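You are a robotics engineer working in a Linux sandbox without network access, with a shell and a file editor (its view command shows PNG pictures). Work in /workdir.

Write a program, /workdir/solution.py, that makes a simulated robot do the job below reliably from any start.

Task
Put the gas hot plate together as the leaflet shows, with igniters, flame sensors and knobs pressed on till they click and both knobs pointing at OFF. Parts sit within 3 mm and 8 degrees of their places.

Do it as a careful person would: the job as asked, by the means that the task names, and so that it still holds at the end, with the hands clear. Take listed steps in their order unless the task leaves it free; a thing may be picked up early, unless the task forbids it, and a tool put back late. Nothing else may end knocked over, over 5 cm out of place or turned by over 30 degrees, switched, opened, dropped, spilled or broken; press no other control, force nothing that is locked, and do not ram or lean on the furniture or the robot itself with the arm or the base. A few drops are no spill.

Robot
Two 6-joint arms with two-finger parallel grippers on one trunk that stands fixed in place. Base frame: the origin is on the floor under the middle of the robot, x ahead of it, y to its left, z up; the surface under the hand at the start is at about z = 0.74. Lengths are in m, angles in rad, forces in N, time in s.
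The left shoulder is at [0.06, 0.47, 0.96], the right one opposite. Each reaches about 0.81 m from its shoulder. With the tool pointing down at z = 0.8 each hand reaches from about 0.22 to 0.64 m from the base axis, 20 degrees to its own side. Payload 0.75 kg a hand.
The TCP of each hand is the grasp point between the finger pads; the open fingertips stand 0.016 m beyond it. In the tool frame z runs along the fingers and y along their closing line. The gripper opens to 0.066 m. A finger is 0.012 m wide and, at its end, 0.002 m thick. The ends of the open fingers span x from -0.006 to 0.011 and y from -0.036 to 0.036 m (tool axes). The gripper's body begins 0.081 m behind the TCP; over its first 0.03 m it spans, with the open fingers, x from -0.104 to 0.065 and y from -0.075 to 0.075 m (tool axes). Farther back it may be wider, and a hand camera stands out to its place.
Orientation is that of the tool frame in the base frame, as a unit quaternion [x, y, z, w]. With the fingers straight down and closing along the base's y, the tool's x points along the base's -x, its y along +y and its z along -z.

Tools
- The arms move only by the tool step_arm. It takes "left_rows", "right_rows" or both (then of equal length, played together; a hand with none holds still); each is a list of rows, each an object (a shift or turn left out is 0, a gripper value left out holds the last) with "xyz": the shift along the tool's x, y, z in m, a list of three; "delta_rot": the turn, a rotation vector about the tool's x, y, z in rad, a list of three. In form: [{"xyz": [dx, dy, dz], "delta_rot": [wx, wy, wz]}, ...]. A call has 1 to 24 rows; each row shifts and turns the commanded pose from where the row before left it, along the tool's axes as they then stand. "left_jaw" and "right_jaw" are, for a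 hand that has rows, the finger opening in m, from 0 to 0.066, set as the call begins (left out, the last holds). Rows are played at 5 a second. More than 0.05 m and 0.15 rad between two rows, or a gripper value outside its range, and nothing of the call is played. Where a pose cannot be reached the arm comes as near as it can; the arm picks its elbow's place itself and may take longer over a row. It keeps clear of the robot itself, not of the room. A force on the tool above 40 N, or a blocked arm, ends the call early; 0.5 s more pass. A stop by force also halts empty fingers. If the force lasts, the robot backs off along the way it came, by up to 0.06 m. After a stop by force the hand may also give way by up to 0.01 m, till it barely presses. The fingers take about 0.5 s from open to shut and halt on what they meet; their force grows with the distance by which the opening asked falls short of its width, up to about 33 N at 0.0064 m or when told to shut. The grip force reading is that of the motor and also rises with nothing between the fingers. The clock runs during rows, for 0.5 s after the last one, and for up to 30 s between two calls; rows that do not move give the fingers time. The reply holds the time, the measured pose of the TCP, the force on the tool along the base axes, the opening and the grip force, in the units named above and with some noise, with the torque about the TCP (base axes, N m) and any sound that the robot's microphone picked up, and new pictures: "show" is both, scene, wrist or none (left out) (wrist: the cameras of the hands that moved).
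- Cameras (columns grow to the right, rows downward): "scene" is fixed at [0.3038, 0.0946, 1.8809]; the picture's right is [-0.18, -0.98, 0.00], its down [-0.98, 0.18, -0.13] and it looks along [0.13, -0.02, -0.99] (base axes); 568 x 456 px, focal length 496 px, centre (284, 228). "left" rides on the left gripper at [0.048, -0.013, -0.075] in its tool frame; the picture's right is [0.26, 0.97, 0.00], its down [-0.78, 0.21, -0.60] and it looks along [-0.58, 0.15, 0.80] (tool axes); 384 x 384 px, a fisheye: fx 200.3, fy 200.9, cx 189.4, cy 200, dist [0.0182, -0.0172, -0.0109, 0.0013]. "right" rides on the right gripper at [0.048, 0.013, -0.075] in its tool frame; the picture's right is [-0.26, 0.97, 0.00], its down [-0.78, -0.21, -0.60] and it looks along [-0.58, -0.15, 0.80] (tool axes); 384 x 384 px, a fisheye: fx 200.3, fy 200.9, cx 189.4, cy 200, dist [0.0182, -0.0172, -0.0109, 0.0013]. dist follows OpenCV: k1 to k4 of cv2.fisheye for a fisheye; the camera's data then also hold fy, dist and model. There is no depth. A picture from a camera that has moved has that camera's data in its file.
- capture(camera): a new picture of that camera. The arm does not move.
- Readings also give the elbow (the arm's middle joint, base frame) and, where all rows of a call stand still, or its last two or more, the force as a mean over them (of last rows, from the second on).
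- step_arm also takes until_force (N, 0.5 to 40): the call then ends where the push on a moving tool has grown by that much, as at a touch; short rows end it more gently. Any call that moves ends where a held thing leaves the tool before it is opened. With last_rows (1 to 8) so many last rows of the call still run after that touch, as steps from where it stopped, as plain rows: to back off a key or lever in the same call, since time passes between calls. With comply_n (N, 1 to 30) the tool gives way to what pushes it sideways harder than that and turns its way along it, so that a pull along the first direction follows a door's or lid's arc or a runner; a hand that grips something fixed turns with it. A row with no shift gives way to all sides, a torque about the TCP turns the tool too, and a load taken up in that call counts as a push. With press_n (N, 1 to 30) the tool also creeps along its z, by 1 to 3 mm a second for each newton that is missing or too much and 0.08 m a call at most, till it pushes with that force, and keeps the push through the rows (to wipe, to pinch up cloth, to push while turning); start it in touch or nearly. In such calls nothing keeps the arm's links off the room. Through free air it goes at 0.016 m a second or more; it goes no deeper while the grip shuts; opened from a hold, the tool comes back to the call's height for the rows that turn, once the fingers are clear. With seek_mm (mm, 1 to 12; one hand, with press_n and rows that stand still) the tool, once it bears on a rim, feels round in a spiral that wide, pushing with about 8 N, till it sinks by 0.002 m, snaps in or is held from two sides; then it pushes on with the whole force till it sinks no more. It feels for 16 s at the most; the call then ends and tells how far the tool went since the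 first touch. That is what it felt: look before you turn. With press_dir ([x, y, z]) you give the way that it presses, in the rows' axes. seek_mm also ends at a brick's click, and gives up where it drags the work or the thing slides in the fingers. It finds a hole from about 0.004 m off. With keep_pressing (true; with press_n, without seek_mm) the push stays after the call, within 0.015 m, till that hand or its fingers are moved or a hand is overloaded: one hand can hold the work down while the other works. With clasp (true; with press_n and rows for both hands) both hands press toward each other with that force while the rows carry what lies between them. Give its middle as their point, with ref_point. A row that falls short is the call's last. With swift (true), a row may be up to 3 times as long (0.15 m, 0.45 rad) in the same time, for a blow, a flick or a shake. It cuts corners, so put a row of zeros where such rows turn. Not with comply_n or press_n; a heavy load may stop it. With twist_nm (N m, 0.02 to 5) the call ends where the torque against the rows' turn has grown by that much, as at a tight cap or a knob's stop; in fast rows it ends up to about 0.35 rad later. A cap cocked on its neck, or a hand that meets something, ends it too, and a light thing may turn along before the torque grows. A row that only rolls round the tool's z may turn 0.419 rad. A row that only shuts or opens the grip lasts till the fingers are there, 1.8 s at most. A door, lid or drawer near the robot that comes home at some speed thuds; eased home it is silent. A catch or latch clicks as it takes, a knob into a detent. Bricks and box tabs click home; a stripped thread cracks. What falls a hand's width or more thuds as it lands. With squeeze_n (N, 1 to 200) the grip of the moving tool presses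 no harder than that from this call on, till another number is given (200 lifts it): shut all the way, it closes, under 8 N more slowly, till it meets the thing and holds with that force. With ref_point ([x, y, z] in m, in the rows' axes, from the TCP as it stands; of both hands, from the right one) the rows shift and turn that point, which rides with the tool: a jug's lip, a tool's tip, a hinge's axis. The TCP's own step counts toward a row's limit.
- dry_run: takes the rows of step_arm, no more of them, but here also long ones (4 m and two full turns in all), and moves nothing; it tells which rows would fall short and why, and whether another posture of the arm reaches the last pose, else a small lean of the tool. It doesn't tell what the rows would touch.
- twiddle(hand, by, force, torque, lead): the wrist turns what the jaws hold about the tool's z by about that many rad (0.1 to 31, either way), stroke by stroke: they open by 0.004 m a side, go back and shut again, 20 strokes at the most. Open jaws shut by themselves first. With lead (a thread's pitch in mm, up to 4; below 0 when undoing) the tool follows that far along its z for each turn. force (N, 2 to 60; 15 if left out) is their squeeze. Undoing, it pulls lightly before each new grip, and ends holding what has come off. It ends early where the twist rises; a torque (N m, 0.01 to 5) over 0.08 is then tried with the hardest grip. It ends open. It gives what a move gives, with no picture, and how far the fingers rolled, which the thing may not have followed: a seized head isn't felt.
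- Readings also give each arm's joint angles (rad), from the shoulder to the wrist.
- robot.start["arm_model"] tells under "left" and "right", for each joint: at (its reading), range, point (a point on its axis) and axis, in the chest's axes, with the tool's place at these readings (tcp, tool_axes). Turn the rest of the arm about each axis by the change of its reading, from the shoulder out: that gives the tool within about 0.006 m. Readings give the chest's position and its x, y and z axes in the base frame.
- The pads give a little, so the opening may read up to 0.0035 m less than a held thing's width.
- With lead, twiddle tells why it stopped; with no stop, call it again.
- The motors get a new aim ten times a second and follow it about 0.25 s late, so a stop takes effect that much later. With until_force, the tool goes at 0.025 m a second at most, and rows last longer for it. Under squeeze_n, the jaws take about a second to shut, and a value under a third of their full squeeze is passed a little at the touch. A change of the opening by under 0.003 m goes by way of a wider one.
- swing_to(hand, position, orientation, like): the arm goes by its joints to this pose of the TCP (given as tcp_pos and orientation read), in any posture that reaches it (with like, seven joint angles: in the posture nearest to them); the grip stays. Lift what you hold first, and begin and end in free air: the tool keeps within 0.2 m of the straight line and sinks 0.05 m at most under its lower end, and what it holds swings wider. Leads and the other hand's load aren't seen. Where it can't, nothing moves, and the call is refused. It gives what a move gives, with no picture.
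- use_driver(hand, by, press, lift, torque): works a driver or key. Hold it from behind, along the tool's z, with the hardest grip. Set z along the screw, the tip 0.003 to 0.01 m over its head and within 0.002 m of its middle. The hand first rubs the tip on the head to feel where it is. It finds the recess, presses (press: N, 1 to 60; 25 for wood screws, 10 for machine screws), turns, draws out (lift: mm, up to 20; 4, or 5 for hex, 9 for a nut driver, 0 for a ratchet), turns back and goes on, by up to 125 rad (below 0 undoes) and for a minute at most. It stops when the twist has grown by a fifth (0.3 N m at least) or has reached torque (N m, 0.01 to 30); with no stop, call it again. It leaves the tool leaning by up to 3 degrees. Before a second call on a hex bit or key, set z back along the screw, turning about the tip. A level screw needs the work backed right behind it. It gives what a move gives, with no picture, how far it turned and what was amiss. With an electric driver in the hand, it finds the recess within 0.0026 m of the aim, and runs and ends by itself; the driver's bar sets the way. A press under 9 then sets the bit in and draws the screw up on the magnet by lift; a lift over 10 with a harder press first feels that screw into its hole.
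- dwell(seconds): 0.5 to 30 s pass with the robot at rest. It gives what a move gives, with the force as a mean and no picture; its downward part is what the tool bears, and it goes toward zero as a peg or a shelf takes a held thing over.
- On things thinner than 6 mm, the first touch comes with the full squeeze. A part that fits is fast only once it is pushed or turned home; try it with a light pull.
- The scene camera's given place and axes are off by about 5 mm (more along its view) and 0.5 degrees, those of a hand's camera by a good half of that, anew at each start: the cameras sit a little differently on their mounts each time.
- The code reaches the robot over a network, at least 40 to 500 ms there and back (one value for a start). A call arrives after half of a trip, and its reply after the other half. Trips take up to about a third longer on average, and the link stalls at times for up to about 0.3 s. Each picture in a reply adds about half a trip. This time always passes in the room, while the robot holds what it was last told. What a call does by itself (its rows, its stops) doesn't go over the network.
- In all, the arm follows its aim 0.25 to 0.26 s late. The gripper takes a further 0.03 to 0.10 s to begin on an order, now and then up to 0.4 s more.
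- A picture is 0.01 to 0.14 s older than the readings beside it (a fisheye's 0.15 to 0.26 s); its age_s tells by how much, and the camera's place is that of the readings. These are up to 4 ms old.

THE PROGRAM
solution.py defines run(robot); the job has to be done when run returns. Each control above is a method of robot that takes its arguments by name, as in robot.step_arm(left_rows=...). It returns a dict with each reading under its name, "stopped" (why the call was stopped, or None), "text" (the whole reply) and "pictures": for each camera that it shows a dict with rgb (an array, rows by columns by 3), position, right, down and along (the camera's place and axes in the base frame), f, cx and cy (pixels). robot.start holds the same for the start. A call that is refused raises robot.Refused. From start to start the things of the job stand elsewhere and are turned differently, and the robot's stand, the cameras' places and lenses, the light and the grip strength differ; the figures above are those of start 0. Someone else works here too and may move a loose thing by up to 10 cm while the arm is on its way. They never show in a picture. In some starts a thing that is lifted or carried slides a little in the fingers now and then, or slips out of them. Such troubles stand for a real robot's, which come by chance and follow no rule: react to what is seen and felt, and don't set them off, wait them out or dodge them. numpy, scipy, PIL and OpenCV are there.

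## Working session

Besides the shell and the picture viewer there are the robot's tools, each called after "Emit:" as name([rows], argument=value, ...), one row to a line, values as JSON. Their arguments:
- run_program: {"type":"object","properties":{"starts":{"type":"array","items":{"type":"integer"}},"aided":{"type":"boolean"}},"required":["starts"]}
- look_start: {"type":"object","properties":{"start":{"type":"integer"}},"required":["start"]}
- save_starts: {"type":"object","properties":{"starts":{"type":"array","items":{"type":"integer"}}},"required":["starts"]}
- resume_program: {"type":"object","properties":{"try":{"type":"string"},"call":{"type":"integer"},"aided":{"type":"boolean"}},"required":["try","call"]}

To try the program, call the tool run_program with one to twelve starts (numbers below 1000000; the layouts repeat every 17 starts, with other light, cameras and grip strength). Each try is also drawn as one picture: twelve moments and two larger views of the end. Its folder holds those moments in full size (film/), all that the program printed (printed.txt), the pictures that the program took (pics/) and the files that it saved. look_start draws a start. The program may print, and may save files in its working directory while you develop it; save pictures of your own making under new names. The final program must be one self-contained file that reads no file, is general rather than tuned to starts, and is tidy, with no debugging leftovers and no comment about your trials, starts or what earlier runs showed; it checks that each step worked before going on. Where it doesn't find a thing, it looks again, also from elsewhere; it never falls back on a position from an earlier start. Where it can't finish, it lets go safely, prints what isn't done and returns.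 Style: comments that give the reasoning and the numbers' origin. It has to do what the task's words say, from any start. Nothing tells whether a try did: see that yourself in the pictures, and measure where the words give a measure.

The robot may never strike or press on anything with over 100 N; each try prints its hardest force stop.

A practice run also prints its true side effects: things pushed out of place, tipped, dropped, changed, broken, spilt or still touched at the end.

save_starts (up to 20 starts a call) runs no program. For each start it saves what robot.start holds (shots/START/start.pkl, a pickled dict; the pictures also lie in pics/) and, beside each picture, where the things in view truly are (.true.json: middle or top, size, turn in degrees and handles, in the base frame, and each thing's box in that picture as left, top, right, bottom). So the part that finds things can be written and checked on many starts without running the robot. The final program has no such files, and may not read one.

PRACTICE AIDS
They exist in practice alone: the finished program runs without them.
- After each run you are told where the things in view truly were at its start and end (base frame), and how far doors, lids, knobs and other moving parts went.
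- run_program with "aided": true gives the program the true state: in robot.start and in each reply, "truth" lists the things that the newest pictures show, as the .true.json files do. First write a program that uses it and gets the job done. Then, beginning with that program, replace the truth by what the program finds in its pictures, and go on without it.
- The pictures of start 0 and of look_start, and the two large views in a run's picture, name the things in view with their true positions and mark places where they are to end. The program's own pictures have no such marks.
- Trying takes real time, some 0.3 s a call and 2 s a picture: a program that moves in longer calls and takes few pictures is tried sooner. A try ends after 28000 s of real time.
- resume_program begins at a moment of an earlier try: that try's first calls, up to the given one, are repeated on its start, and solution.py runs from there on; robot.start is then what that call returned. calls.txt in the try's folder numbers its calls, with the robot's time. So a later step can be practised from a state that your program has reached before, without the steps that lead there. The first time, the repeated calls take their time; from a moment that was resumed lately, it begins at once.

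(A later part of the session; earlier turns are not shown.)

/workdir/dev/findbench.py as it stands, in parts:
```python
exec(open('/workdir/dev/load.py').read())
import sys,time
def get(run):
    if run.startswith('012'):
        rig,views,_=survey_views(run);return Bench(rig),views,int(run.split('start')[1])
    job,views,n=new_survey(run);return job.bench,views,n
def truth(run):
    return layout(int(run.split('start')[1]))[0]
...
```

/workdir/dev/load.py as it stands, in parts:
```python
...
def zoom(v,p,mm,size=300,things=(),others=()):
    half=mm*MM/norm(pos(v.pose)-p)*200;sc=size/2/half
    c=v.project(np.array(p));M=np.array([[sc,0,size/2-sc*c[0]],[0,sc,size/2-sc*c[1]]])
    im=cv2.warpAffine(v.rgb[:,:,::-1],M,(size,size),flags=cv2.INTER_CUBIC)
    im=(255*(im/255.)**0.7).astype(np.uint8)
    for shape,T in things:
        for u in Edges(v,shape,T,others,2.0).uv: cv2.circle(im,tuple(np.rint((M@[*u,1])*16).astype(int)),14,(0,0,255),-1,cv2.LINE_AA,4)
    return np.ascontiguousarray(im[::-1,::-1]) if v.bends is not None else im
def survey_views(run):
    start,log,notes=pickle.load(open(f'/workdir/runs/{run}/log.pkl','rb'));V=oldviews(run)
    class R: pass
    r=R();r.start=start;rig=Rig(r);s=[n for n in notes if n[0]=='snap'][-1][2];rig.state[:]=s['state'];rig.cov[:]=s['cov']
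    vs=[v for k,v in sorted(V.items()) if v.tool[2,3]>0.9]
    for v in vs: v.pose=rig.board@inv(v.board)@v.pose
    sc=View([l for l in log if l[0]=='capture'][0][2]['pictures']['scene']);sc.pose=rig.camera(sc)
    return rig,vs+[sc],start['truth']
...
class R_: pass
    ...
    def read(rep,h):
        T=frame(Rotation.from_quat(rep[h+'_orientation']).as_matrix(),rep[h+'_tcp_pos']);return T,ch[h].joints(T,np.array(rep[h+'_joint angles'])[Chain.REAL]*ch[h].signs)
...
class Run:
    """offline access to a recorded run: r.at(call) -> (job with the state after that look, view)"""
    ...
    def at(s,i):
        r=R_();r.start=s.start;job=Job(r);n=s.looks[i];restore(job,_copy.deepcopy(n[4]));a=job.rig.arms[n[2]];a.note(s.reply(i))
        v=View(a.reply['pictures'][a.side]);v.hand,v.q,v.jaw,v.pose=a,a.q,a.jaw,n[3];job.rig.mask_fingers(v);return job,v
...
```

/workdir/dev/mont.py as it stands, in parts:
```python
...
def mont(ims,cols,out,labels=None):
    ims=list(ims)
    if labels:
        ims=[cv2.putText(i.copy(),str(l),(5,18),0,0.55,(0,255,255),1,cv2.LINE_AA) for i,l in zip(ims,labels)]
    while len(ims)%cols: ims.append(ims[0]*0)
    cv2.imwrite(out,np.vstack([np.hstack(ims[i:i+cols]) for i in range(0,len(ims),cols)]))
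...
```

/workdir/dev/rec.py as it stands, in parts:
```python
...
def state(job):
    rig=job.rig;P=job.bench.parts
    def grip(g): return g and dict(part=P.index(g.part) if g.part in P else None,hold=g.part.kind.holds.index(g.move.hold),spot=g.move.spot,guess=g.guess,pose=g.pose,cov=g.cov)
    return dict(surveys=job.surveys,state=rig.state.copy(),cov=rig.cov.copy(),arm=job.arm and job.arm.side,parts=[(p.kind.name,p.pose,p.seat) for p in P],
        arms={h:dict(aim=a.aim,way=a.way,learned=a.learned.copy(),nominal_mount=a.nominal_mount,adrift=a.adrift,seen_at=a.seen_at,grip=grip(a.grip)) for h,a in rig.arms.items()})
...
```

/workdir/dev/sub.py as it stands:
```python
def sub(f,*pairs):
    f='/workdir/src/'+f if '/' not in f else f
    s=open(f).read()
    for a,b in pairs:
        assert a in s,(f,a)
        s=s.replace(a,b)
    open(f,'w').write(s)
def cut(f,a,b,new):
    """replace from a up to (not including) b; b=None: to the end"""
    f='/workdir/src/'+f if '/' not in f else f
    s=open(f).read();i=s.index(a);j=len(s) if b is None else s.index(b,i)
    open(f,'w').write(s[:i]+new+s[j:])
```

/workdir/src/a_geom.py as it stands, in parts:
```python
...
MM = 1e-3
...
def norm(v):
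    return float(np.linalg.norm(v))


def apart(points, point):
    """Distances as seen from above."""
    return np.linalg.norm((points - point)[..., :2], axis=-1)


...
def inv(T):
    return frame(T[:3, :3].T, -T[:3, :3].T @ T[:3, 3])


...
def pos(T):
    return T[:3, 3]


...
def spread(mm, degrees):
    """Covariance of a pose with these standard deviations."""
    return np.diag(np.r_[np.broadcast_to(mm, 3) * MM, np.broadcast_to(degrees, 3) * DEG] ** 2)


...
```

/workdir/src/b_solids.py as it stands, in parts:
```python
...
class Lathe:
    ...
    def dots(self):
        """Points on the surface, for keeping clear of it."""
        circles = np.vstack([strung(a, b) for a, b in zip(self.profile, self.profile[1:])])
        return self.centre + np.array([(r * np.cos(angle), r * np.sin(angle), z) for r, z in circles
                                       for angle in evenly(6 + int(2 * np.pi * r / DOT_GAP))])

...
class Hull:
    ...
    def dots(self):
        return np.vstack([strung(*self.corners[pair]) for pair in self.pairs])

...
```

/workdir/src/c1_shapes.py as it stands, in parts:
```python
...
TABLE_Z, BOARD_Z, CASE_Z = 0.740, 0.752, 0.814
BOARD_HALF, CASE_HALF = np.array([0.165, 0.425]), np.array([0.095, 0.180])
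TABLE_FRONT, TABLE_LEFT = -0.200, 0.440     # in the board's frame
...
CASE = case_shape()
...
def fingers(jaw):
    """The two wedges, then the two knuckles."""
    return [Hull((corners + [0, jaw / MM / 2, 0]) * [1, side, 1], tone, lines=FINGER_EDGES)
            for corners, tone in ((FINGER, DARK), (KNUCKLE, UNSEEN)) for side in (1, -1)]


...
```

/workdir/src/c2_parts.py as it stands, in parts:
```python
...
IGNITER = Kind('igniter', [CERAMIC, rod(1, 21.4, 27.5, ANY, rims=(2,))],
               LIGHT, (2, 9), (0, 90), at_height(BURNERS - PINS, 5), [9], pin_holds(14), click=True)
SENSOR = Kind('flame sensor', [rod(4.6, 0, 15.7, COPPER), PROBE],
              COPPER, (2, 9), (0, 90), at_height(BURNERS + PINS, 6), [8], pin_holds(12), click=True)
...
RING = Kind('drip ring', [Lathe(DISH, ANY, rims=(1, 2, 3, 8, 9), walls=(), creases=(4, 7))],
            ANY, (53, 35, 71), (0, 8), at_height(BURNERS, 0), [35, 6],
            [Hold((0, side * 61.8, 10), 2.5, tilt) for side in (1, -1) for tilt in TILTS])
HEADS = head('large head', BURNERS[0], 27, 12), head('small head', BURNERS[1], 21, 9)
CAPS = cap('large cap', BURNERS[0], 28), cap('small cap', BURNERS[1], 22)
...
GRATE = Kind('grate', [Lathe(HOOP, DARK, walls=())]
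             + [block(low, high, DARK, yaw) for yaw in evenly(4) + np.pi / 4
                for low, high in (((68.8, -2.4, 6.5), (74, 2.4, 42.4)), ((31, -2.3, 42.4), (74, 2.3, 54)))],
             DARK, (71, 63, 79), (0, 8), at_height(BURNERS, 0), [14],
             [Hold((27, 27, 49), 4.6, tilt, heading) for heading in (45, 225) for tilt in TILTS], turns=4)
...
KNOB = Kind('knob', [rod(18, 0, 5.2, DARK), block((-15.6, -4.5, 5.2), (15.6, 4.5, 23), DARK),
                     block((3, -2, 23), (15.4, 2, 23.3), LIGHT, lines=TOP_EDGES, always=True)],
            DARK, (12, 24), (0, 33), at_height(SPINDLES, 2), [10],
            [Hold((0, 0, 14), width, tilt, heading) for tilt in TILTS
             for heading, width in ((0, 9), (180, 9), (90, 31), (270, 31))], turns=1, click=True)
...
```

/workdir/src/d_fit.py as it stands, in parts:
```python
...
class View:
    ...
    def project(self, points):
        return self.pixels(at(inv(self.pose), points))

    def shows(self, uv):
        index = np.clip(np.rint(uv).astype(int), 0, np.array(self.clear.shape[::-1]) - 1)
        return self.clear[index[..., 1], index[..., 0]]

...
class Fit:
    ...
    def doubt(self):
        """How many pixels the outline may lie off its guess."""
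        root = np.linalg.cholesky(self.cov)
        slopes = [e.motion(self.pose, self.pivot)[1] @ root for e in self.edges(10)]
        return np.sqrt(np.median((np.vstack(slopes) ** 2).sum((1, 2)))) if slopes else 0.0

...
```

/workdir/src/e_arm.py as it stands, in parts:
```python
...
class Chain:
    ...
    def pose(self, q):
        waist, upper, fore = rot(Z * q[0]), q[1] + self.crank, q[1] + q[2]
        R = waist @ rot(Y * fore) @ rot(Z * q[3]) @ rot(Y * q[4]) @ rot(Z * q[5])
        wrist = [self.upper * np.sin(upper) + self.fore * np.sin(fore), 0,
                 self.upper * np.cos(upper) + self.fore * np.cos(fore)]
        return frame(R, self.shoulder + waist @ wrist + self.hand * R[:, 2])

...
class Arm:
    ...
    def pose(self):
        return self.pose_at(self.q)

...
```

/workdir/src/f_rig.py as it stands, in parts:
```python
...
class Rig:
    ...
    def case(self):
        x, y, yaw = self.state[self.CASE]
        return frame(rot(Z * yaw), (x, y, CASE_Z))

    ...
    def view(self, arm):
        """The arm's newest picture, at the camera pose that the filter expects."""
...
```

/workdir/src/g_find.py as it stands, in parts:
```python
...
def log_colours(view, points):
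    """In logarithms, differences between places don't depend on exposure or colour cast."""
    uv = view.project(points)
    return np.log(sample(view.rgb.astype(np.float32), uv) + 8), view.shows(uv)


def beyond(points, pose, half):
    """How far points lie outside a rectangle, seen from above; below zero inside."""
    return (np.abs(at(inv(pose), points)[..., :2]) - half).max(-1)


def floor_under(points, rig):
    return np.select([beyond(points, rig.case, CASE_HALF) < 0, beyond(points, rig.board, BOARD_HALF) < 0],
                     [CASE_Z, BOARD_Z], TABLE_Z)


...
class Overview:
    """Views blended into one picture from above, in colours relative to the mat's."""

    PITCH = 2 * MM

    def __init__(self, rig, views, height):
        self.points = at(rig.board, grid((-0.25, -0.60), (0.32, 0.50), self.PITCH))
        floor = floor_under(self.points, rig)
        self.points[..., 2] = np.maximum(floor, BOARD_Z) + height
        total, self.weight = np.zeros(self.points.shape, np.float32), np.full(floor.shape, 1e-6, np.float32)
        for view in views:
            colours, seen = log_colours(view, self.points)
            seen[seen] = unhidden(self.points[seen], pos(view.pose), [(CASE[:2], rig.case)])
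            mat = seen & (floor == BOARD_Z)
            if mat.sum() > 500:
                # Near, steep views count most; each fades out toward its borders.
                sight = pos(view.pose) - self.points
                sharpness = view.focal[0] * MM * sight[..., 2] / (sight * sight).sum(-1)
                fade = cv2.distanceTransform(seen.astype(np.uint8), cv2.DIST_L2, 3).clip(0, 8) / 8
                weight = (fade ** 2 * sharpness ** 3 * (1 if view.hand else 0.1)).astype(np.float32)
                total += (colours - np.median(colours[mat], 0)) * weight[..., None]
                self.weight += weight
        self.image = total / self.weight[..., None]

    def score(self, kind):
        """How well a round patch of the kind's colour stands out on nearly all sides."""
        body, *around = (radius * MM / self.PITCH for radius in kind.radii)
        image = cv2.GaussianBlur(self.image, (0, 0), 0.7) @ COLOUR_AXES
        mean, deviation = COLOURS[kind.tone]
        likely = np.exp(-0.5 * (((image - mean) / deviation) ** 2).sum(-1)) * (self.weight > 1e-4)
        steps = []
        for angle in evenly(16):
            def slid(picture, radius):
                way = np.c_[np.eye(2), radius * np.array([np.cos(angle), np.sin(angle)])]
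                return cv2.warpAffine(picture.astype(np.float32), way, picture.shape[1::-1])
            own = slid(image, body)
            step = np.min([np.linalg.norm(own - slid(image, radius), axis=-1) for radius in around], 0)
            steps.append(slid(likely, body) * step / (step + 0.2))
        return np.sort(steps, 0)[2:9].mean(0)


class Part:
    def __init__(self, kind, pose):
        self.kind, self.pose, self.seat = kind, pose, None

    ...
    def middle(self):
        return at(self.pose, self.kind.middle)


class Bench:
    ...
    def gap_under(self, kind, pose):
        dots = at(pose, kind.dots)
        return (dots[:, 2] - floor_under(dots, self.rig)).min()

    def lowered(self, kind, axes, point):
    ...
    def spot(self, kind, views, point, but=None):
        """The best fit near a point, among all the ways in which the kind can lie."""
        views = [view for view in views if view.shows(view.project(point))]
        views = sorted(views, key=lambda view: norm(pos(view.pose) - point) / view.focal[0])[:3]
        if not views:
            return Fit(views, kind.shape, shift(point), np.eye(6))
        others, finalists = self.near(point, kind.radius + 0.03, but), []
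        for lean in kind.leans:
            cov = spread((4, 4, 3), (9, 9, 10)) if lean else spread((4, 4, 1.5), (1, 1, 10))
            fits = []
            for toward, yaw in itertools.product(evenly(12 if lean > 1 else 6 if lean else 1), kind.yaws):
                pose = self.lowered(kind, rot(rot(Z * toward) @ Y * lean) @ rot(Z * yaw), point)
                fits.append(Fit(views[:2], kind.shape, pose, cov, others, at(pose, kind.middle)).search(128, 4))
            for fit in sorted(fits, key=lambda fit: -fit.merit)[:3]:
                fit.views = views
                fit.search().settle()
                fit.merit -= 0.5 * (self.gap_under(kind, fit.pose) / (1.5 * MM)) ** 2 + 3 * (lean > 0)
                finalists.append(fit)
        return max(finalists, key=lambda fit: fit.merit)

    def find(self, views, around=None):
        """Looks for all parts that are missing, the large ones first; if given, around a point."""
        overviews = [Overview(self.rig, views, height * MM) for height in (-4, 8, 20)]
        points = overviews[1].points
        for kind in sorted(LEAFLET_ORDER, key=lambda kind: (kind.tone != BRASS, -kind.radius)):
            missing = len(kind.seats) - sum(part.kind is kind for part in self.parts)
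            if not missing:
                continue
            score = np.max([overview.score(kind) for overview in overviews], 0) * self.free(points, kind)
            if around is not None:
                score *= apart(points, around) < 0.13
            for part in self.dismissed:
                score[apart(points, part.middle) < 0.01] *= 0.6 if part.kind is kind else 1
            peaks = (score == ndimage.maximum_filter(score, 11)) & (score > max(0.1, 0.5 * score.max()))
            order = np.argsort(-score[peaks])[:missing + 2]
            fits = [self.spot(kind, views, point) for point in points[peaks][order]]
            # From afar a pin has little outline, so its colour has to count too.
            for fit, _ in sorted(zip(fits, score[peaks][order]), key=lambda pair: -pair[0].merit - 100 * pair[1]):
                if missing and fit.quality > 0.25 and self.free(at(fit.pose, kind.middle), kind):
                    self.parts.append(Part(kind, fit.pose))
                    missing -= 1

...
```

```bash
cd /workdir; cat dev/sub.py; sed -n 1,141p src/b_solids.py | grep -n -A12 "def dots"; cat src/c1_shapes.py
```

```text
def sub(f,*pairs):
    f='/workdir/src/'+f if '/' not in f else f
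    s=open(f).read()
    for a,b in pairs:
        assert a in s,(f,a)
        s=s.replace(a,b)
    open(f,'w').write(s)
def cut(f,a,b,new):
    """replace from a up to (not including) b; b=None: to the end"""
    f='/workdir/src/'+f if '/' not in f else f
    s=open(f).read();i=s.index(a);j=len(s) if b is None else s.index(b,i)
    open(f,'w').write(s[:i]+new+s[j:])
66:    def dots(self):
67-        """Points on the surface, for keeping clear of it."""
68-        circles = np.vstack([strung(a, b) for a, b in zip(self.profile, self.profile[1:])])
69-        return self.centre + np.array([(r * np.cos(angle), r * np.sin(angle), z) for r, z in circles
70-                                       for angle in evenly(6 + int(2 * np.pi * r / DOT_GAP))])
71-
72-    def hides(self, points, eye):
73-        """Cuts each line of sight with the cone of each segment."""
74-        start, sight = (points - self.centre)[:, None], (eye - points)[:, None]
75-        (r0, z0), (dr, dz) = self.profile[:-1].T, np.diff(self.profile, axis=0).T
76-        rise = np.where(np.abs(sight[..., 2]) < 1e-7, 1e-7, sight[..., 2])
77-        t0, t1 = (z0 - start[..., 2]) / rise, np.where(dz == 0, 1e-6, dz) / rise
78-        x0, x1 = start[..., :2] + t0[..., None] * sight[..., :2], t1[..., None] * sight[..., :2]
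--
118:    def dots(self):
119-        return np.vstack([strung(*self.corners[pair]) for pair in self.pairs])
120-
121-    def distance(self, points):
122-        """How near the nearest point comes, at the least; below zero inside."""
123-        return (self.planes[:, :3] @ points.T + self.planes[:, 3:]).max(0).min(initial=1.0)
124-
125-    def hides(self, points, eye):
126-        height = points @ self.planes[:, :3].T + self.planes[:, 3]
127-        climb = (eye - points) @ self.planes[:, :3].T + 1e-15
128-        t = -height / climb
129-        return np.where(climb < 0, t, 0).max(1).clip(0) < np.where(climb > 0, t, 1).min(1).clip(None, 1)
130-


# ---------------------------------------------------------------- shapes
# All sizes were measured in close pictures of the hand cameras, to about 0.3 mm.

TABLE_Z, BOARD_Z, CASE_Z = 0.740, 0.752, 0.814
BOARD_HALF, CASE_HALF = np.array([0.165, 0.425]), np.array([0.095, 0.180])
TABLE_FRONT, TABLE_LEFT = -0.200, 0.440     # in the board's frame
PEGS = np.array([(0, 395), (0, -395), (-115, 22), (-115, -22)])     # on the mat

# The case's frame: the middle of its top, x away from the knobs, y toward the large burner.
BURNERS = np.array([(11.9, 95), (11.9, -95)])
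PINS = np.array([(33.5, 0), (30.3, 0)])     # ahead of and behind each burner's middle
SPINDLES = np.array([(-71, 30), (-71, -30)])


def case_shape():
    # The top's edge is rounded, so its outline lies a little inside the full size.
    shape = [block((-94.3, -179.2, -4), (94.3, 179.2, -1.4), LIGHT, lines=TOP_EDGES),
             block((-93.7, -178.7, -56), (93.7, 178.7, -4), UNSEEN)]
    for burner, pin, spindle, bore in zip(BURNERS, PINS, SPINDLES, (12.3, 9.6)):
        neck = [(0, 4.8), (17, 4.8), (17, 16.7), (bore + 1.6, 16.7), (bore, 15), (bore, 4.8), (0, 4.8)]
        shape += [Lathe([(0, 0), (40, 0), (40, 3.2), (38.6, 4.7), (0, 4.7)], DARK, burner),
                  Lathe(neck, ANY, burner, rims=(1,), walls=(1,), creases=(3,)),
                  rod(3.4, 4.8, 6.6, BRASS, burner, walls=(), rims=(2,)),
                  rod(1.25, 4.8, 13.8, BRASS, burner + pin),
                  rod(1.25, 4.8, 13, ANY, burner - pin, rims=()),
                  rod(5.8, 0, 1.5, DARK, spindle),
                  rod(2.6, 1.5, 11.7, BRASS, spindle)]
    return shape


CASE = case_shape()
MAT = [block((-162, -422, -0.1), (162, 422, 0), GREEN, lines=TOP_EDGES, always=True)]

# One finger in the tool's frame, y from half the opening: its wedge and the knuckle behind.
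FINGER = np.array([(8.9, 0, 15.2), (-0.9, 0, 15.2), (8.9, 1.85, 15.2), (-0.9, 1.85, 15.2),
                   (18, 4.5, -30), (18, 21.5, -30), (-17.1, 4.5, -30), (-17.1, 21.5, -30)])
FINGER_EDGES = {(0, 1), (0, 2), (0, 4), (0, 5), (1, 6), (2, 3), (2, 5)}
KNUCKLE = np.array([(x, y, z) for y in (5, 27) for x, z in
                    ((18, -30), (21, -42), (29, -49), (31, -56), (23, -75), (-14, -75), (-28, -60), (-17, -30))])


# The gripper's body is a cross within the task's figures: the rail, a stalk and the camera.
BODY = [block((-40, -75, -140), (40, 75, -81), UNSEEN), block((-104, -26, -125), (-40, 26, -81), UNSEEN),
        block((32, -32, -111), (65, 32, -63), UNSEEN)]


@functools.lru_cache(64)
def fingers(jaw):
    """The two wedges, then the two knuckles."""
    return [Hull((corners + [0, jaw / MM / 2, 0]) * [1, side, 1], tone, lines=FINGER_EDGES)
            for corners, tone in ((FINGER, DARK), (KNUCKLE, UNSEEN)) for side in (1, -1)]


# What the hand must miss besides the parts: in the case's, the board's and the base frame.
# The leaflet stands somewhere behind the case and leans back; its solid covers all such places.
CASE_BULK = [block((-95, -180, -62), (95, 180, 0), UNSEEN)]
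BOARD_BULK = [block((-165, -425, -50), (165, 425, 0), UNSEEN),
              Hull([(x, y, z) for y in (-300, 300) for x, z in ((220, -12), (285, 260), (400, 260), (400, -12))], UNSEEN)]
ROOM_BULK = [block((-500, -1500, 0), (1500, 1500, 740), UNSEEN), block((-100, -610, 0), (180, 610, 835), UNSEEN),
             block((-20, 390, 0), (140, 550, 1000), UNSEEN), block((-20, -550, 0), (140, -390, 1000), UNSEEN)]
```

```bash
cd /workdir; cat > /tmp/e.py <<'E'
exec(open('/workdir/dev/sub.py').read())
cut('g_find.py','    def find(self, views, around=None):',None,'''    def missing(self, kind):
        return len(kind.seats) - sum(part.kind is kind for part in self.parts)

    def candidates(self, kind, score, points, views):
        """Fits the kind where its colour stands out most, till enough fits are beyond doubt."""
        peaks = (score == ndimage.maximum_filter(score, 11)) & (score > max(0.1, 0.4 * score.max()))
        sure = 0
        for count, i in enumerate(np.argsort(-score[peaks])[:10]):
            if sure >= self.missing(kind) and count > self.missing(kind) + (kind.radius < 0.03):
                return
            fit = self.spot(kind, views, points[peaks][i])
            # A few edge points fit anywhere, and from afar a pin has few; so colour counts too.
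            share = fit.quality * fit.support / (fit.support + 10)
            sure += share > (0.6 if 0.01 < kind.radius < 0.03 else 0.45)
            yield share + score[peaks][i], kind, fit

    def find(self, views, around=None):
        """Looks for the missing parts, everywhere or only for clear ones around a point.
        Large ones go first, as they hide others; those that look alike compete for places."""
        for lot in ((*HEADS, GRATE, RING), (*CAPS, KNOB), (IGNITER, SENSOR)):
            lot, finds = [kind for kind in lot if self.missing(kind)], []
            if not lot:
                continue
            overviews = [Overview(self, views, height * MM) for height in (-4, 8, 20)]
            points = overviews[1].points
            if around is None:
                usual = (beyond(points, self.rig.board, BOARD_HALF) < 0.05) & (points[..., 2] < CASE_Z)
                odds = np.where(usual & self.free(points), 1, 0.7)
            else:
                odds = np.clip(1 - (apart(points, around) / 0.2) ** 2, 0, 1)
            for kind in lot:
                score = np.max([overview.score(kind) for overview in overviews], 0) * odds * self.free(points, kind)
                for part in self.dismissed:
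                    score[apart(points, part.middle) < 0.012] *= 0.6 if part.kind is kind else 1
                finds += self.candidates(kind, score, points, views)
            for _, kind, fit in sorted(finds, key=lambda find: -find[0]):
                clear = fit.quality > (0.28 if around is None else 0.55) and fit.support > 12
                if clear and self.missing(kind) and self.free(at(fit.pose, kind.middle), kind):
                    self.parts.append(Part(kind, fit.pose))

    def free(self, points, kind=None, but=None):
        """Which places are on the table and not taken by a known part. A part of a given kind
        may have fallen into a hollow one, or onto one of another colour."""
        x, y, _ = np.moveaxis(at(inv(self.rig.board), points), -1, 0)
        free = (x > TABLE_FRONT) & (y < TABLE_LEFT)
        for part in self.parts:
            if part is not but and (kind in (None, part.kind) or part.kind.tone == kind.tone and part.kind is not GRATE):
                free &= apart(points, part.middle) > part.kind.radius
        return free
''')
sub('g_find.py',('''    """Views blended into one picture from above, in colours relative to the mat's."""''','''    """Views blended into one picture from above, in colours relative to the mat's.
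    The parts that are known already are left out."""'''),
('''    def __init__(self, rig, views, height):
        self.points''','''    def __init__(self, bench, views, height):
        rig, known = bench.rig, np.vstack([np.zeros(3)] + [at(part.pose, part.kind.dots) for part in bench.parts])
        self.points'''),
('''        for view in views:
            colours, seen = log_colours(view, self.points)
''','''        for view in map(copy.copy, views):
            covered = np.zeros(view.clear.shape, np.uint8)
            uv = view.project(known)
            covered[tuple(np.rint(uv[view.shows(uv)]).astype(int).T[::-1])] = 1
            view.clear = view.clear & (cv2.dilate(covered, np.ones((5, 5) if view.hand else (3, 3), np.uint8)) == 0)
            colours, seen = log_colours(view, self.points)
'''))
sub('/workdir/dev/load.py',("rig.state[:]=s['state'];rig.cov[:]=s['cov']\n    vs=","rig.state[np.r_[0:52,58:64]]=s['state']\n    vs="))
E
python3 /tmp/e.py; grep -n DOT_GAP src/*.py | head -2; export OMP_NUM_THREADS=1 OPENBLAS_NUM_THREADS=1
(python3 dev/findbench.py - 019_start0 019_start3 019_start5 016_start2 020_start21 020_start28 012_start6 012_start8 > /tmp/o1 2>&1 &  python3 dev/findbench.py - 019_start7 019_start9 019_start1 016_start5 020_start29 020_start31 020_start32 012_start10 > /tmp/o2 2>&1; wait); cat /tmp/o1 /tmp/o2
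```

```text
src/b_solids.py:10:DOT_GAP = 5 * MM    # half a fingertip's width
src/b_solids.py:18:    return np.linspace(a, b, 2 + int(norm(b - a) / DOT_GAP))
019_start0 14 14 31s
019_start3 14 14 38s
019_start5 14 13 34s knob[-143.  406.   11.]t0:d5 lean20
016_start2 14 14 46s
020_start21 14 13 52s
020_start28 14 14 56s
012_start6 14 14 55s small head[-110. -160.   12.]t0:d2 lean27
012_start8 14 14 59s large cap[-110.  -78.    7.]t0:d2 lean17
019_start7 14 14 32s igniter[-180.  -64.   -7.]t90:d52 lean0
019_start9 14 11 39s
019_start1 14 14 32s
016_start5 14 13 46s knob[-143.  406.   11.]t0:d4 lean18 small head[ -75. -469.    0.]t0:d2 lean26
020_start29 14 14 52s
020_start31 14 14 52s
020_start32 14 14 50s
012_start10 14 14 43s knob[-135.  410.   11.]t0:d5 lean26 igniter[-182.  -63.   -7.]t90:d7 lean89
```

```bash
cd /workdir; export OMP_NUM_THREADS=1 OPENBLAS_NUM_THREADS=1; cat > /tmp/a.py <<'E'
exec(open('/workdir/dev/findbench.py').read().split("if __name__")[0])
ims=[]
for run,c,yaw in (('019_start7',(-180,-64,-7.3),91),('012_start10',(-182,-63,-7.3),0)):
    bench,views,n=get(run);p=at(bench.rig.board,np.array(c)*MM)
    vs=sorted([v for v in views if v.shows(v.project(p))],key=lambda v:norm(pos(v.pose)-p)/v.focal[0])[:3]
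    f=bench.spot(IGNITER,views,p+[0,0,.015]);print(f.quality,f.support,at(inv(bench.rig.board),at(f.pose,IGNITER.middle))*1e3,f.pose[:3,2],[t for t in truth(run) if t[0]=='igniter'])
    for v in vs: ims+= [zoom(v,p,30,250),zoom(v,p,30,250,[(IGNITER.shape,f.pose)])]
mont(ims,6,'/tmp/p.png',range(len(ims)))
E
python3 /tmp/a.py & python3 dev/findbench.py igniter 019_start7; wait
```

```text
0.5118906124827334 52.72473308572154 [-180.31  -64.02   -8.54] [-1.    0.02  0.04] [('igniter', array([-0.18, -0.06, -0.01]), 90, 91.0), ('igniter', array([-0.18, -0.01,  0.  ]), 0, 121.0)]
0.5525165845240414 56.35669162145223 [-182.77  -61.94   -7.66] [-1.    0.04  0.06] [('igniter', array([-0.18, -0.06, -0.01]), 90, -90.0), ('igniter', array([-0.16, -0.12,  0.01]), 0, -72.0)]
    igniter [-182.  -12.    8.] [-182.  -12.    2.] d1 q0.43 m-8 s44 lean0 score 0.00
    igniter [ 214. -238.    8.] [ 216. -245.    2.] d435 q0.43 m-3 s17 lean0 score 0.00
    igniter [-172.  -64.    8.] [-175.  -61.    2.] d6 q0.35 m-19 s37 lean92 score 0.00
    igniter [200.  84.   8.] [200.  85.  -7.] d393 q0.65 m-2 s6 lean89 score 0.00
    igniter [ 202. -128.    8.] [ 199. -124.   -7.] d384 q0.75 m-2 s4 lean90 score 0.00
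    igniter [ 214. -128.    8.] [ 210. -126.   -9.] d395 q0.42 m-5 s7 lean92 score 0.00
    igniter [202. 114.   8.] [201. 113.  -8.] d402 q0.61 m-2 s5 lean90 score 0.00
    igniter [214. 112.   8.] [211. 112.  -8.] d411 q0.56 m-3 s8 lean93 score 0.00
    igniter [-36. 176.  70.] [-33. 169.  64.] d233 q0.22 m-30 s20 lean91 score 0.00
    igniter [210. -60.   8.] [207. -60.  -9.] d387 q0.49 m-4 s10 lean92 score 0.00
019_start7 14 14 47s igniter[-180.  -64.   -7.]t90:d52 lean0
```

View /tmp/p.png

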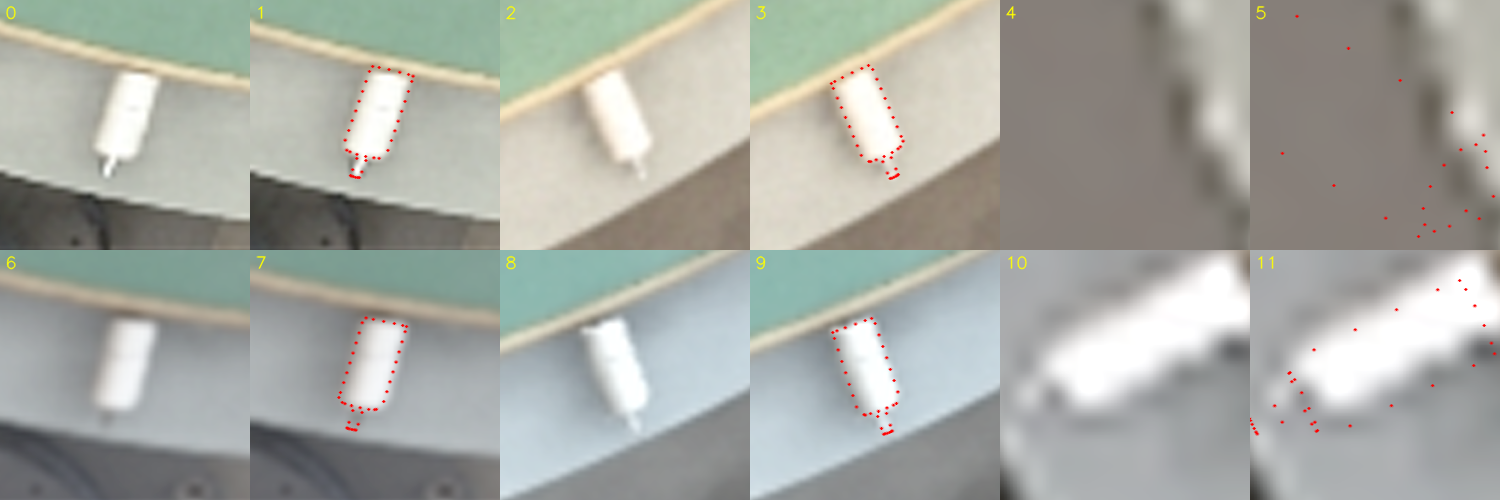

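```bash
cd /workdir; cat > /tmp/e.py <<'E'
exec(open('/workdir/dev/sub.py').read())
sub('g_find.py',('''        self.image = total / self.weight[..., None]
''','''        nearest = ndimage.distance_transform_edt(self.weight < 1e-3, return_distances=False, return_indices=True)
        self.image = (total / self.weight[..., None])[tuple(nearest)]
'''),('(self.weight > 1e-4)','(self.weight > 1e-3)'),
('''def floor_under(points, rig):
    return np.select([beyond(points, rig.case, CASE_HALF) < 0, beyond(points, rig.board, BOARD_HALF) < 0],
''','''def floor_under(points, rig, inset=0.0):
    return np.select([beyond(points, rig.case, CASE_HALF) < -inset, beyond(points, rig.board, BOARD_HALF) < -inset],
'''),
('''        return (dots[:, 2] - floor_under(dots, self.rig)).min()
''','''        # What is near a step may be on either side of it; no part lies above the floor at its middle.
        floor = np.minimum(floor_under(dots, self.rig, 2 * MM), floor_under(dots.mean(0), self.rig))
        return (dots[:, 2] - floor).min()
'''),
('''            cov = spread((4, 4, 3), (9, 9, 10)) if lean else''','''            cov = spread((5, 5, 3), (9, 9, 10)) if lean else'''))
E
python3 /tmp/e.py;  export OMP_NUM_THREADS=1 OPENBLAS_NUM_THREADS=1
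(python3 dev/findbench.py - 019_start0 019_start3 019_start5 016_start2 020_start21 020_start28 012_start6 012_start8 012_start16 > /tmp/o1 2>&1 &  python3 dev/findbench.py - 019_start7 019_start9 019_start1 016_start5 020_start29 020_start31 020_start32 012_start10 012_start13 > /tmp/o2 2>&1; wait); cat /tmp/o1 /tmp/o2
```

```text
019_start0 14 14 42s
019_start3 14 14 47s
019_start5 14 13 44s knob[-143.  406.   11.]t0:d5 lean20
016_start2 14 14 50s
020_start21 14 13 47s
020_start28 14 14 44s
012_start6 14 14 50s small head[-110. -160.   12.]t0:d3 lean27
012_start8 14 14 56s
012_start16 14 14 52s
019_start7 14 14 51s knob[ -46. -420.   11.]t0:d5 lean35
019_start9 14 11 51s
019_start1 14 14 44s
016_start5 14 13 46s knob[-143.  406.   11.]t0:d4 lean19 small head[ -75. -469.    0.]t0:d2 lean26
020_start29 14 14 44s
020_start31 14 14 51s
020_start32 14 14 44s
012_start10 14 14 43s knob[-135.  410.   11.]t0:d5 lean25
012_start13 14 14 40s small head[-149. -143.   12.]t0:d1 lean26
```

```bash
cd /workdir; sed -n '/mount igniter 95/,/mount flame sensor -95/p' runs/019_start1/trace.txt | grep -vE "travel|look@[0-9]+ [-0-9. ]+$" | cut -c1-190 | head -90
```

```text
2 === mount igniter 95 cpu 0 clock 
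2 SURVEY
2 OVERLOOK
16 found e head[-164  158   12]1 l head[-176 -126    4]52 grate[136 316  28]0 grate[ 117 -297   28]0 p ring[-90 280   9]1 p ring[ -90 -281   10]4 ge cap[-96 -87   8]5 ll cap[-147   50    7]0
16 route igniter left tilt 25 0.3  q [-1.   0.9  1.1  0.4  0.8 -0.9]
19   spot igniter q0.78 m14 lean 0 [ 0.4  0.6 -0.6 -0.2 -0.3  0. ]
24   ease 5 True [ 0.  -1.8  2.4]
25   ease 1 True [0.2 0.2 1.2]
27   look@27 0.99 - grip [ 0.2 -0.   0.6 -0.2  1.4  0.2] n1 q0.80 w8.2
28   look@28 0.87 0.73 grip [ 0.2 -0.   0.6 -0.1  1.4  0.1] n2 q0.51 w8.2 miss [-1.8  1.5 27.6  0.3 -0.2  0. ]
32   ease 4 True [ 0.2  0.5 -0.7]
32   look@32 0.88 0.72 grip [ 0.2 -0.   0.6 -0.2  1.4  0.1] n3 q0.58 w8.2 miss [-0.   0.3 11.1 -0.   0.1 -0. ]
34   land True [ 0.1 -0.6  7.9]
35   ! the left tool went since the first touch: [-0.0002, 0.0002, -0.007] heard: snap stopped in row 2 (left hand): it sank and bears again, or is held from two sides; the commanded pose is
35   seek 10 [-0.2 -0.3  1. ]
37   judge igniter (np.True_, True) 0.72 0.70 [ 0.3 -0.1  0.   0.2 -0.  -0. ]
37 === mount igniter -95 cpu 48 clock 122.1
37 route igniter right tilt -60 11.5  q [ 0.8  1.   1.1  0.5  1.5 -2.4]
42   spot igniter q0.61 m1 lean 107 [ 28.2  -5.1   5.4  21.9 154.6 -14.4]
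42 route igniter right tilt -60 10.3  q [ 1.3  0.7  1.9 -1.5  0.7  2.7]
45   spot igniter q0.55 m2 lean 70 [ -29.     4.5  -14.9   47.1  134.6 -104.1]
45 route igniter right tilt 60 4.3  q [0.9 0.8 1.4 0.2 1.1 0.9]
46   spot igniter q0.56 m-2 lean 85 [ 1.8 -0.7  2.   0.2 14.4  2.5]
46 route igniter right tilt -60 10.0  q [ 0.9  0.9  1.2  0.3  1.3 -2.4]
48   spot igniter q0.57 m6 lean 69 [ -1.6   0.6  -2.3  -0.3 -15.6  -1.9]
48   MISHAP its pose stays unclear
49 route igniter right tilt 60 4.0  q [0.9 0.8 1.4 0.2 1.  0.9]
51   spot igniter q0.67 m5 lean 91 [ 0.1 -0.   9.1  1.3 22.   0.1]
51 route igniter right tilt -60 9.1  q [ 0.8  1.   1.1  0.4  1.4 -2.4]
53   spot igniter q0.76 m22 lean 99 [ 22.3  -1.1  -2.2   9.1 165.7 -36.9]
53 route igniter right tilt -60 8.3  q [ 1.3  0.7  1.8 -1.   0.8  2.1]
55   spot igniter q0.71 m29 lean 91 [-0.1  0.1 -3.3  0.3  7.9 -1. ]
60   ease 5 True [ 0.2 -0.9 -0.7]
62   ease 2 True [ 0.   0.2 -0.3]
64   look@64 0.86 0.88 grip [-1.  -0.3 -1.   0.4 -1.7 -0.1] n1 q0.49 w8.4
66   look@66 0.85 0.62 grip [-1.  -0.2 -1.8  1.4  3.9  1.4] n1 q0.75 w8.4 miss [ 1.7  1.  27.7  0.6 -6.5  0. ]
68   ease 2 True [0.6 0.2 1. ]
68   look@68 0.82 0.66 grip [-1.   0.  -2.3  0.4  1.9  0.2] n2 q0.68 w8.4 miss [-0.6 -0.1 13.3 -1.   2.2 -0. ]
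69   ! heard: snap
70   land True [ 0.2 -0.3  1.5]
72   judge igniter (np.True_, True) 0.72 0.69 [ 1.1 -0.1  0.   0.   0.1  0. ]
72 === mount flame sensor 95 cpu 59 clock 234.7
72 route flame sensor left tilt 35 1.4  q [ 0.1  0.6  1.9 -0.8  0.9  2.3]
75   spot flame sensor q0.78 m12 lean 0 [ 1.4 -1.6  0.5 -0.1  0.   0. ]
79   ease 4 True [-0.4 -0.  -0.5]
83   ease 4 True [-0.4  0.  -0.3]
85   look@85 - 0.87 grip [-0.6  0.2 -0.6 -0.5  0.5  0.5] n1 q0.71 w8.4
87   look@87 0.75 - grip [-0.4  0.2 -0.8  0.2  0.9 -0.2] n2 q0.71 w8.4 miss [-2.   0.6 28.7 -1.   0.8 -0. ]
92   ease 5 True [-0.5 -0.5 -1.6]
92   look@92 0.74 - grip [-0.3  0.2 -1.   0.3  1.3 -0.3] n3 q0.70 w8.4 miss [-1.  -0.   9.3  0.4  0.9 -0. ]
94   land True [0.7 0.3 1.2]
95   ! the left tool went since the first touch: [0.0005, -0.0003, -0.0008] heard: snap stopped in row 2 (left hand): it sank and bears again, or is held from two sides; the commanded pose i
95   seek 10 [ 1.8 -0.3 -0.7]
97   judge flame sensor (np.True_, True) 0.75 0.83 [ 0.7 -0.2  0.  -0.  -0.   0. ]
97 === mount flame sensor -95 cpu 62 clock 286.0
```

```bash
cd /workdir; sed -n '/mount drip ring 95/,/mount large head/p' runs/019_start0/trace.txt | grep -E "miss|judge|land|route" | cut -c1-150 | head -40; cat > /tmp/a.py <<'E'
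exec(open('/workdir/dev/load.py').read())
r=Run('019_start0');ims=[]
for i in (128,163,186,211):
    job,v=r.at(i);S=job.rig.case@RING.seats[i>200];v.clear=v.lens;a=v.hand
    ims.append(zoom(v,pos(S),95,620,[(RING.shape,S),(CASE,job.rig.case)],[(RING.shape,S),(CASE,job.rig.case),(fingers(v.jaw),a.pose)]))
mont(ims,2,'/tmp/p.png',(128,163,186,211))
E
python3 /tmp/a.py
```

```text
100 route drip ring left tilt 0 0.6  q [-0.7  0.5  1.9  0.   0.7 -0.1]
116   look@116 0.83 - grip [ 1.9  0.  -0.8  0.4  0.8  0. ] n2 q0.68 w3.2 miss [-1.5  4.1 56.8  0.6  0.1  0. ]
121   look@121 0.73 - grip [ 2.   0.  -1.   0.6  0.9 -0. ] n3 q0.73 w3.2 miss [ 0.5 -0.4 36.7  0.3  0.2  0. ]
124   look@124 0.64 - grip [ 2.   0.  -1.   0.6  1.   0. ] n4 q0.64 w3.2 miss [-0.8  0.2  9.8  0.2 -0.1  0. ]
126   land True [ 0.2 -0.8  2.1]
128   judge drip ring (np.True_, False) 0.69 0.76 [ 0.1 -2.7  0.2  0.8 -0.2  0. ]
129 route drip ring left tilt 10 0.6  q [-0.7  0.8  1.  -0.1  1.2  0.9]
130 route drip ring left tilt 0 0.7  q [-0.7  0.8  1.1 -0.2  1.   0.6]
131 route drip ring left tilt 10 0.7  q [-0.6  0.8  1.   0.2  1.1 -0.9]
141   look@141 0.50 0.85 grip [ 0.1  0.   1.  -0.   0.6 -0.4] n1 q0.53 w3.3 miss [-1.1  3.7 19.  -1.8  1.9 -0. ]
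142   look@142 0.80 0.77 grip [ 0.1  0.   0.8 -0.   1.  -0.3] n2 q0.45 w3.3 miss [-0.5 -0.8 54.3 -0.3  0.2 -0. ]
147   look@147 0.59 0.81 grip [ 0.2  0.   0.7  0.1  1.2 -0.4] n3 q0.48 w3.3 miss [-2.5  0.8 34.   0.4  0.8 -0. ]
152   look@152 0.56 0.77 grip [ 0.2  0.   0.4  0.1  1.2 -0.5] n4 q0.47 w3.3 miss [-2.1  1.6 35.7  0.7  0.9  0. ]
157   look@157 0.62 0.77 grip [ 0.2  0.   0.4  0.2  1.1 -0.6] n5 q0.49 w3.3 miss [-1.5  0.8 37.   0.2  0.4  0. ]
159   look@159 0.49 - grip [ 0.3  0.   0.4  0.2  1.1 -0.7] n6 q0.49 w3.3 miss [-0.2  0.9  8.4  0.3  0.2  0. ]
161   land True [-1.   2.1 -1.5]
163   judge drip ring (np.True_, False) 0.66 0.63 [-0.1 -3.4 -0.1 -0.5  0.1 -0. ]
164 route drip ring left tilt 10 0.6  q [-0.7  0.8  1.  -0.1  1.1  1. ]
175   look@175 0.71 - grip [-0.4 -0.  -0.9 -0.   0.5  0.5] n1 q0.55 w1.8 miss [-0.3  1.6 21.2 -1.   0.1  0. ]
176   look@176 0.80 - grip [-0.2 -0.  -0.4 -0.1  1.   1. ] n2 q0.58 w1.8 miss [-1.3  0.6 50.8  0.7 -0.1  0. ]
179   look@179 0.71 - grip [ 0.2 -0.   0.2 -0.3  2.4  1.8] n3 q0.56 w1.8 miss [-0.4  0.7 37.2  1.5 -0.1  0. ]
182   look@182 0.65 - grip [ 0.6 -0.1  0.5 -0.3  2.2  2.7] n4 q0.60 w1.8 miss [-0.1 -0.5  7.9 -0.4 -0.1  0. ]
184   land True [-0.8  2.5 -1.4]
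186   judge drip ring (np.True_, True) 0.61 0.34 [ 0.7 -1.  -0.1  0.4  0.   0. ]
186 route drip ring right tilt 10 1.4  q [ 0.8  0.4  2.1 -0.2  0.5  0.6]
198   look@198 0.90 - grip [-4.2  0.   2.4 -0.3  0.8  1.4] n1 q0.64 w1.8 miss [-4.5  1.5 52.2 -3.5  0.3  0. ]
203   look@203 0.84 - grip [-5.2  0.   2.2 -0.3  0.6  2.4] n2 q0.72 w1.8 miss [ 0.3  0.3 37.8  0.1  0.4  0. ]
207   look@207 0.69 - grip [-5.8  0.   2.3 -0.3  0.7  2.9] n3 q0.65 w1.8 miss [ 0.6 -0.   8.7 -0.3  0.4 -0. ]
209   land True [ 0.7 -0.2  1.2]
211   judge drip ring (np.True_, True) 0.70 0.71 [ 2.3  0.1  0.1  0.1  0.8 -0. ]
```

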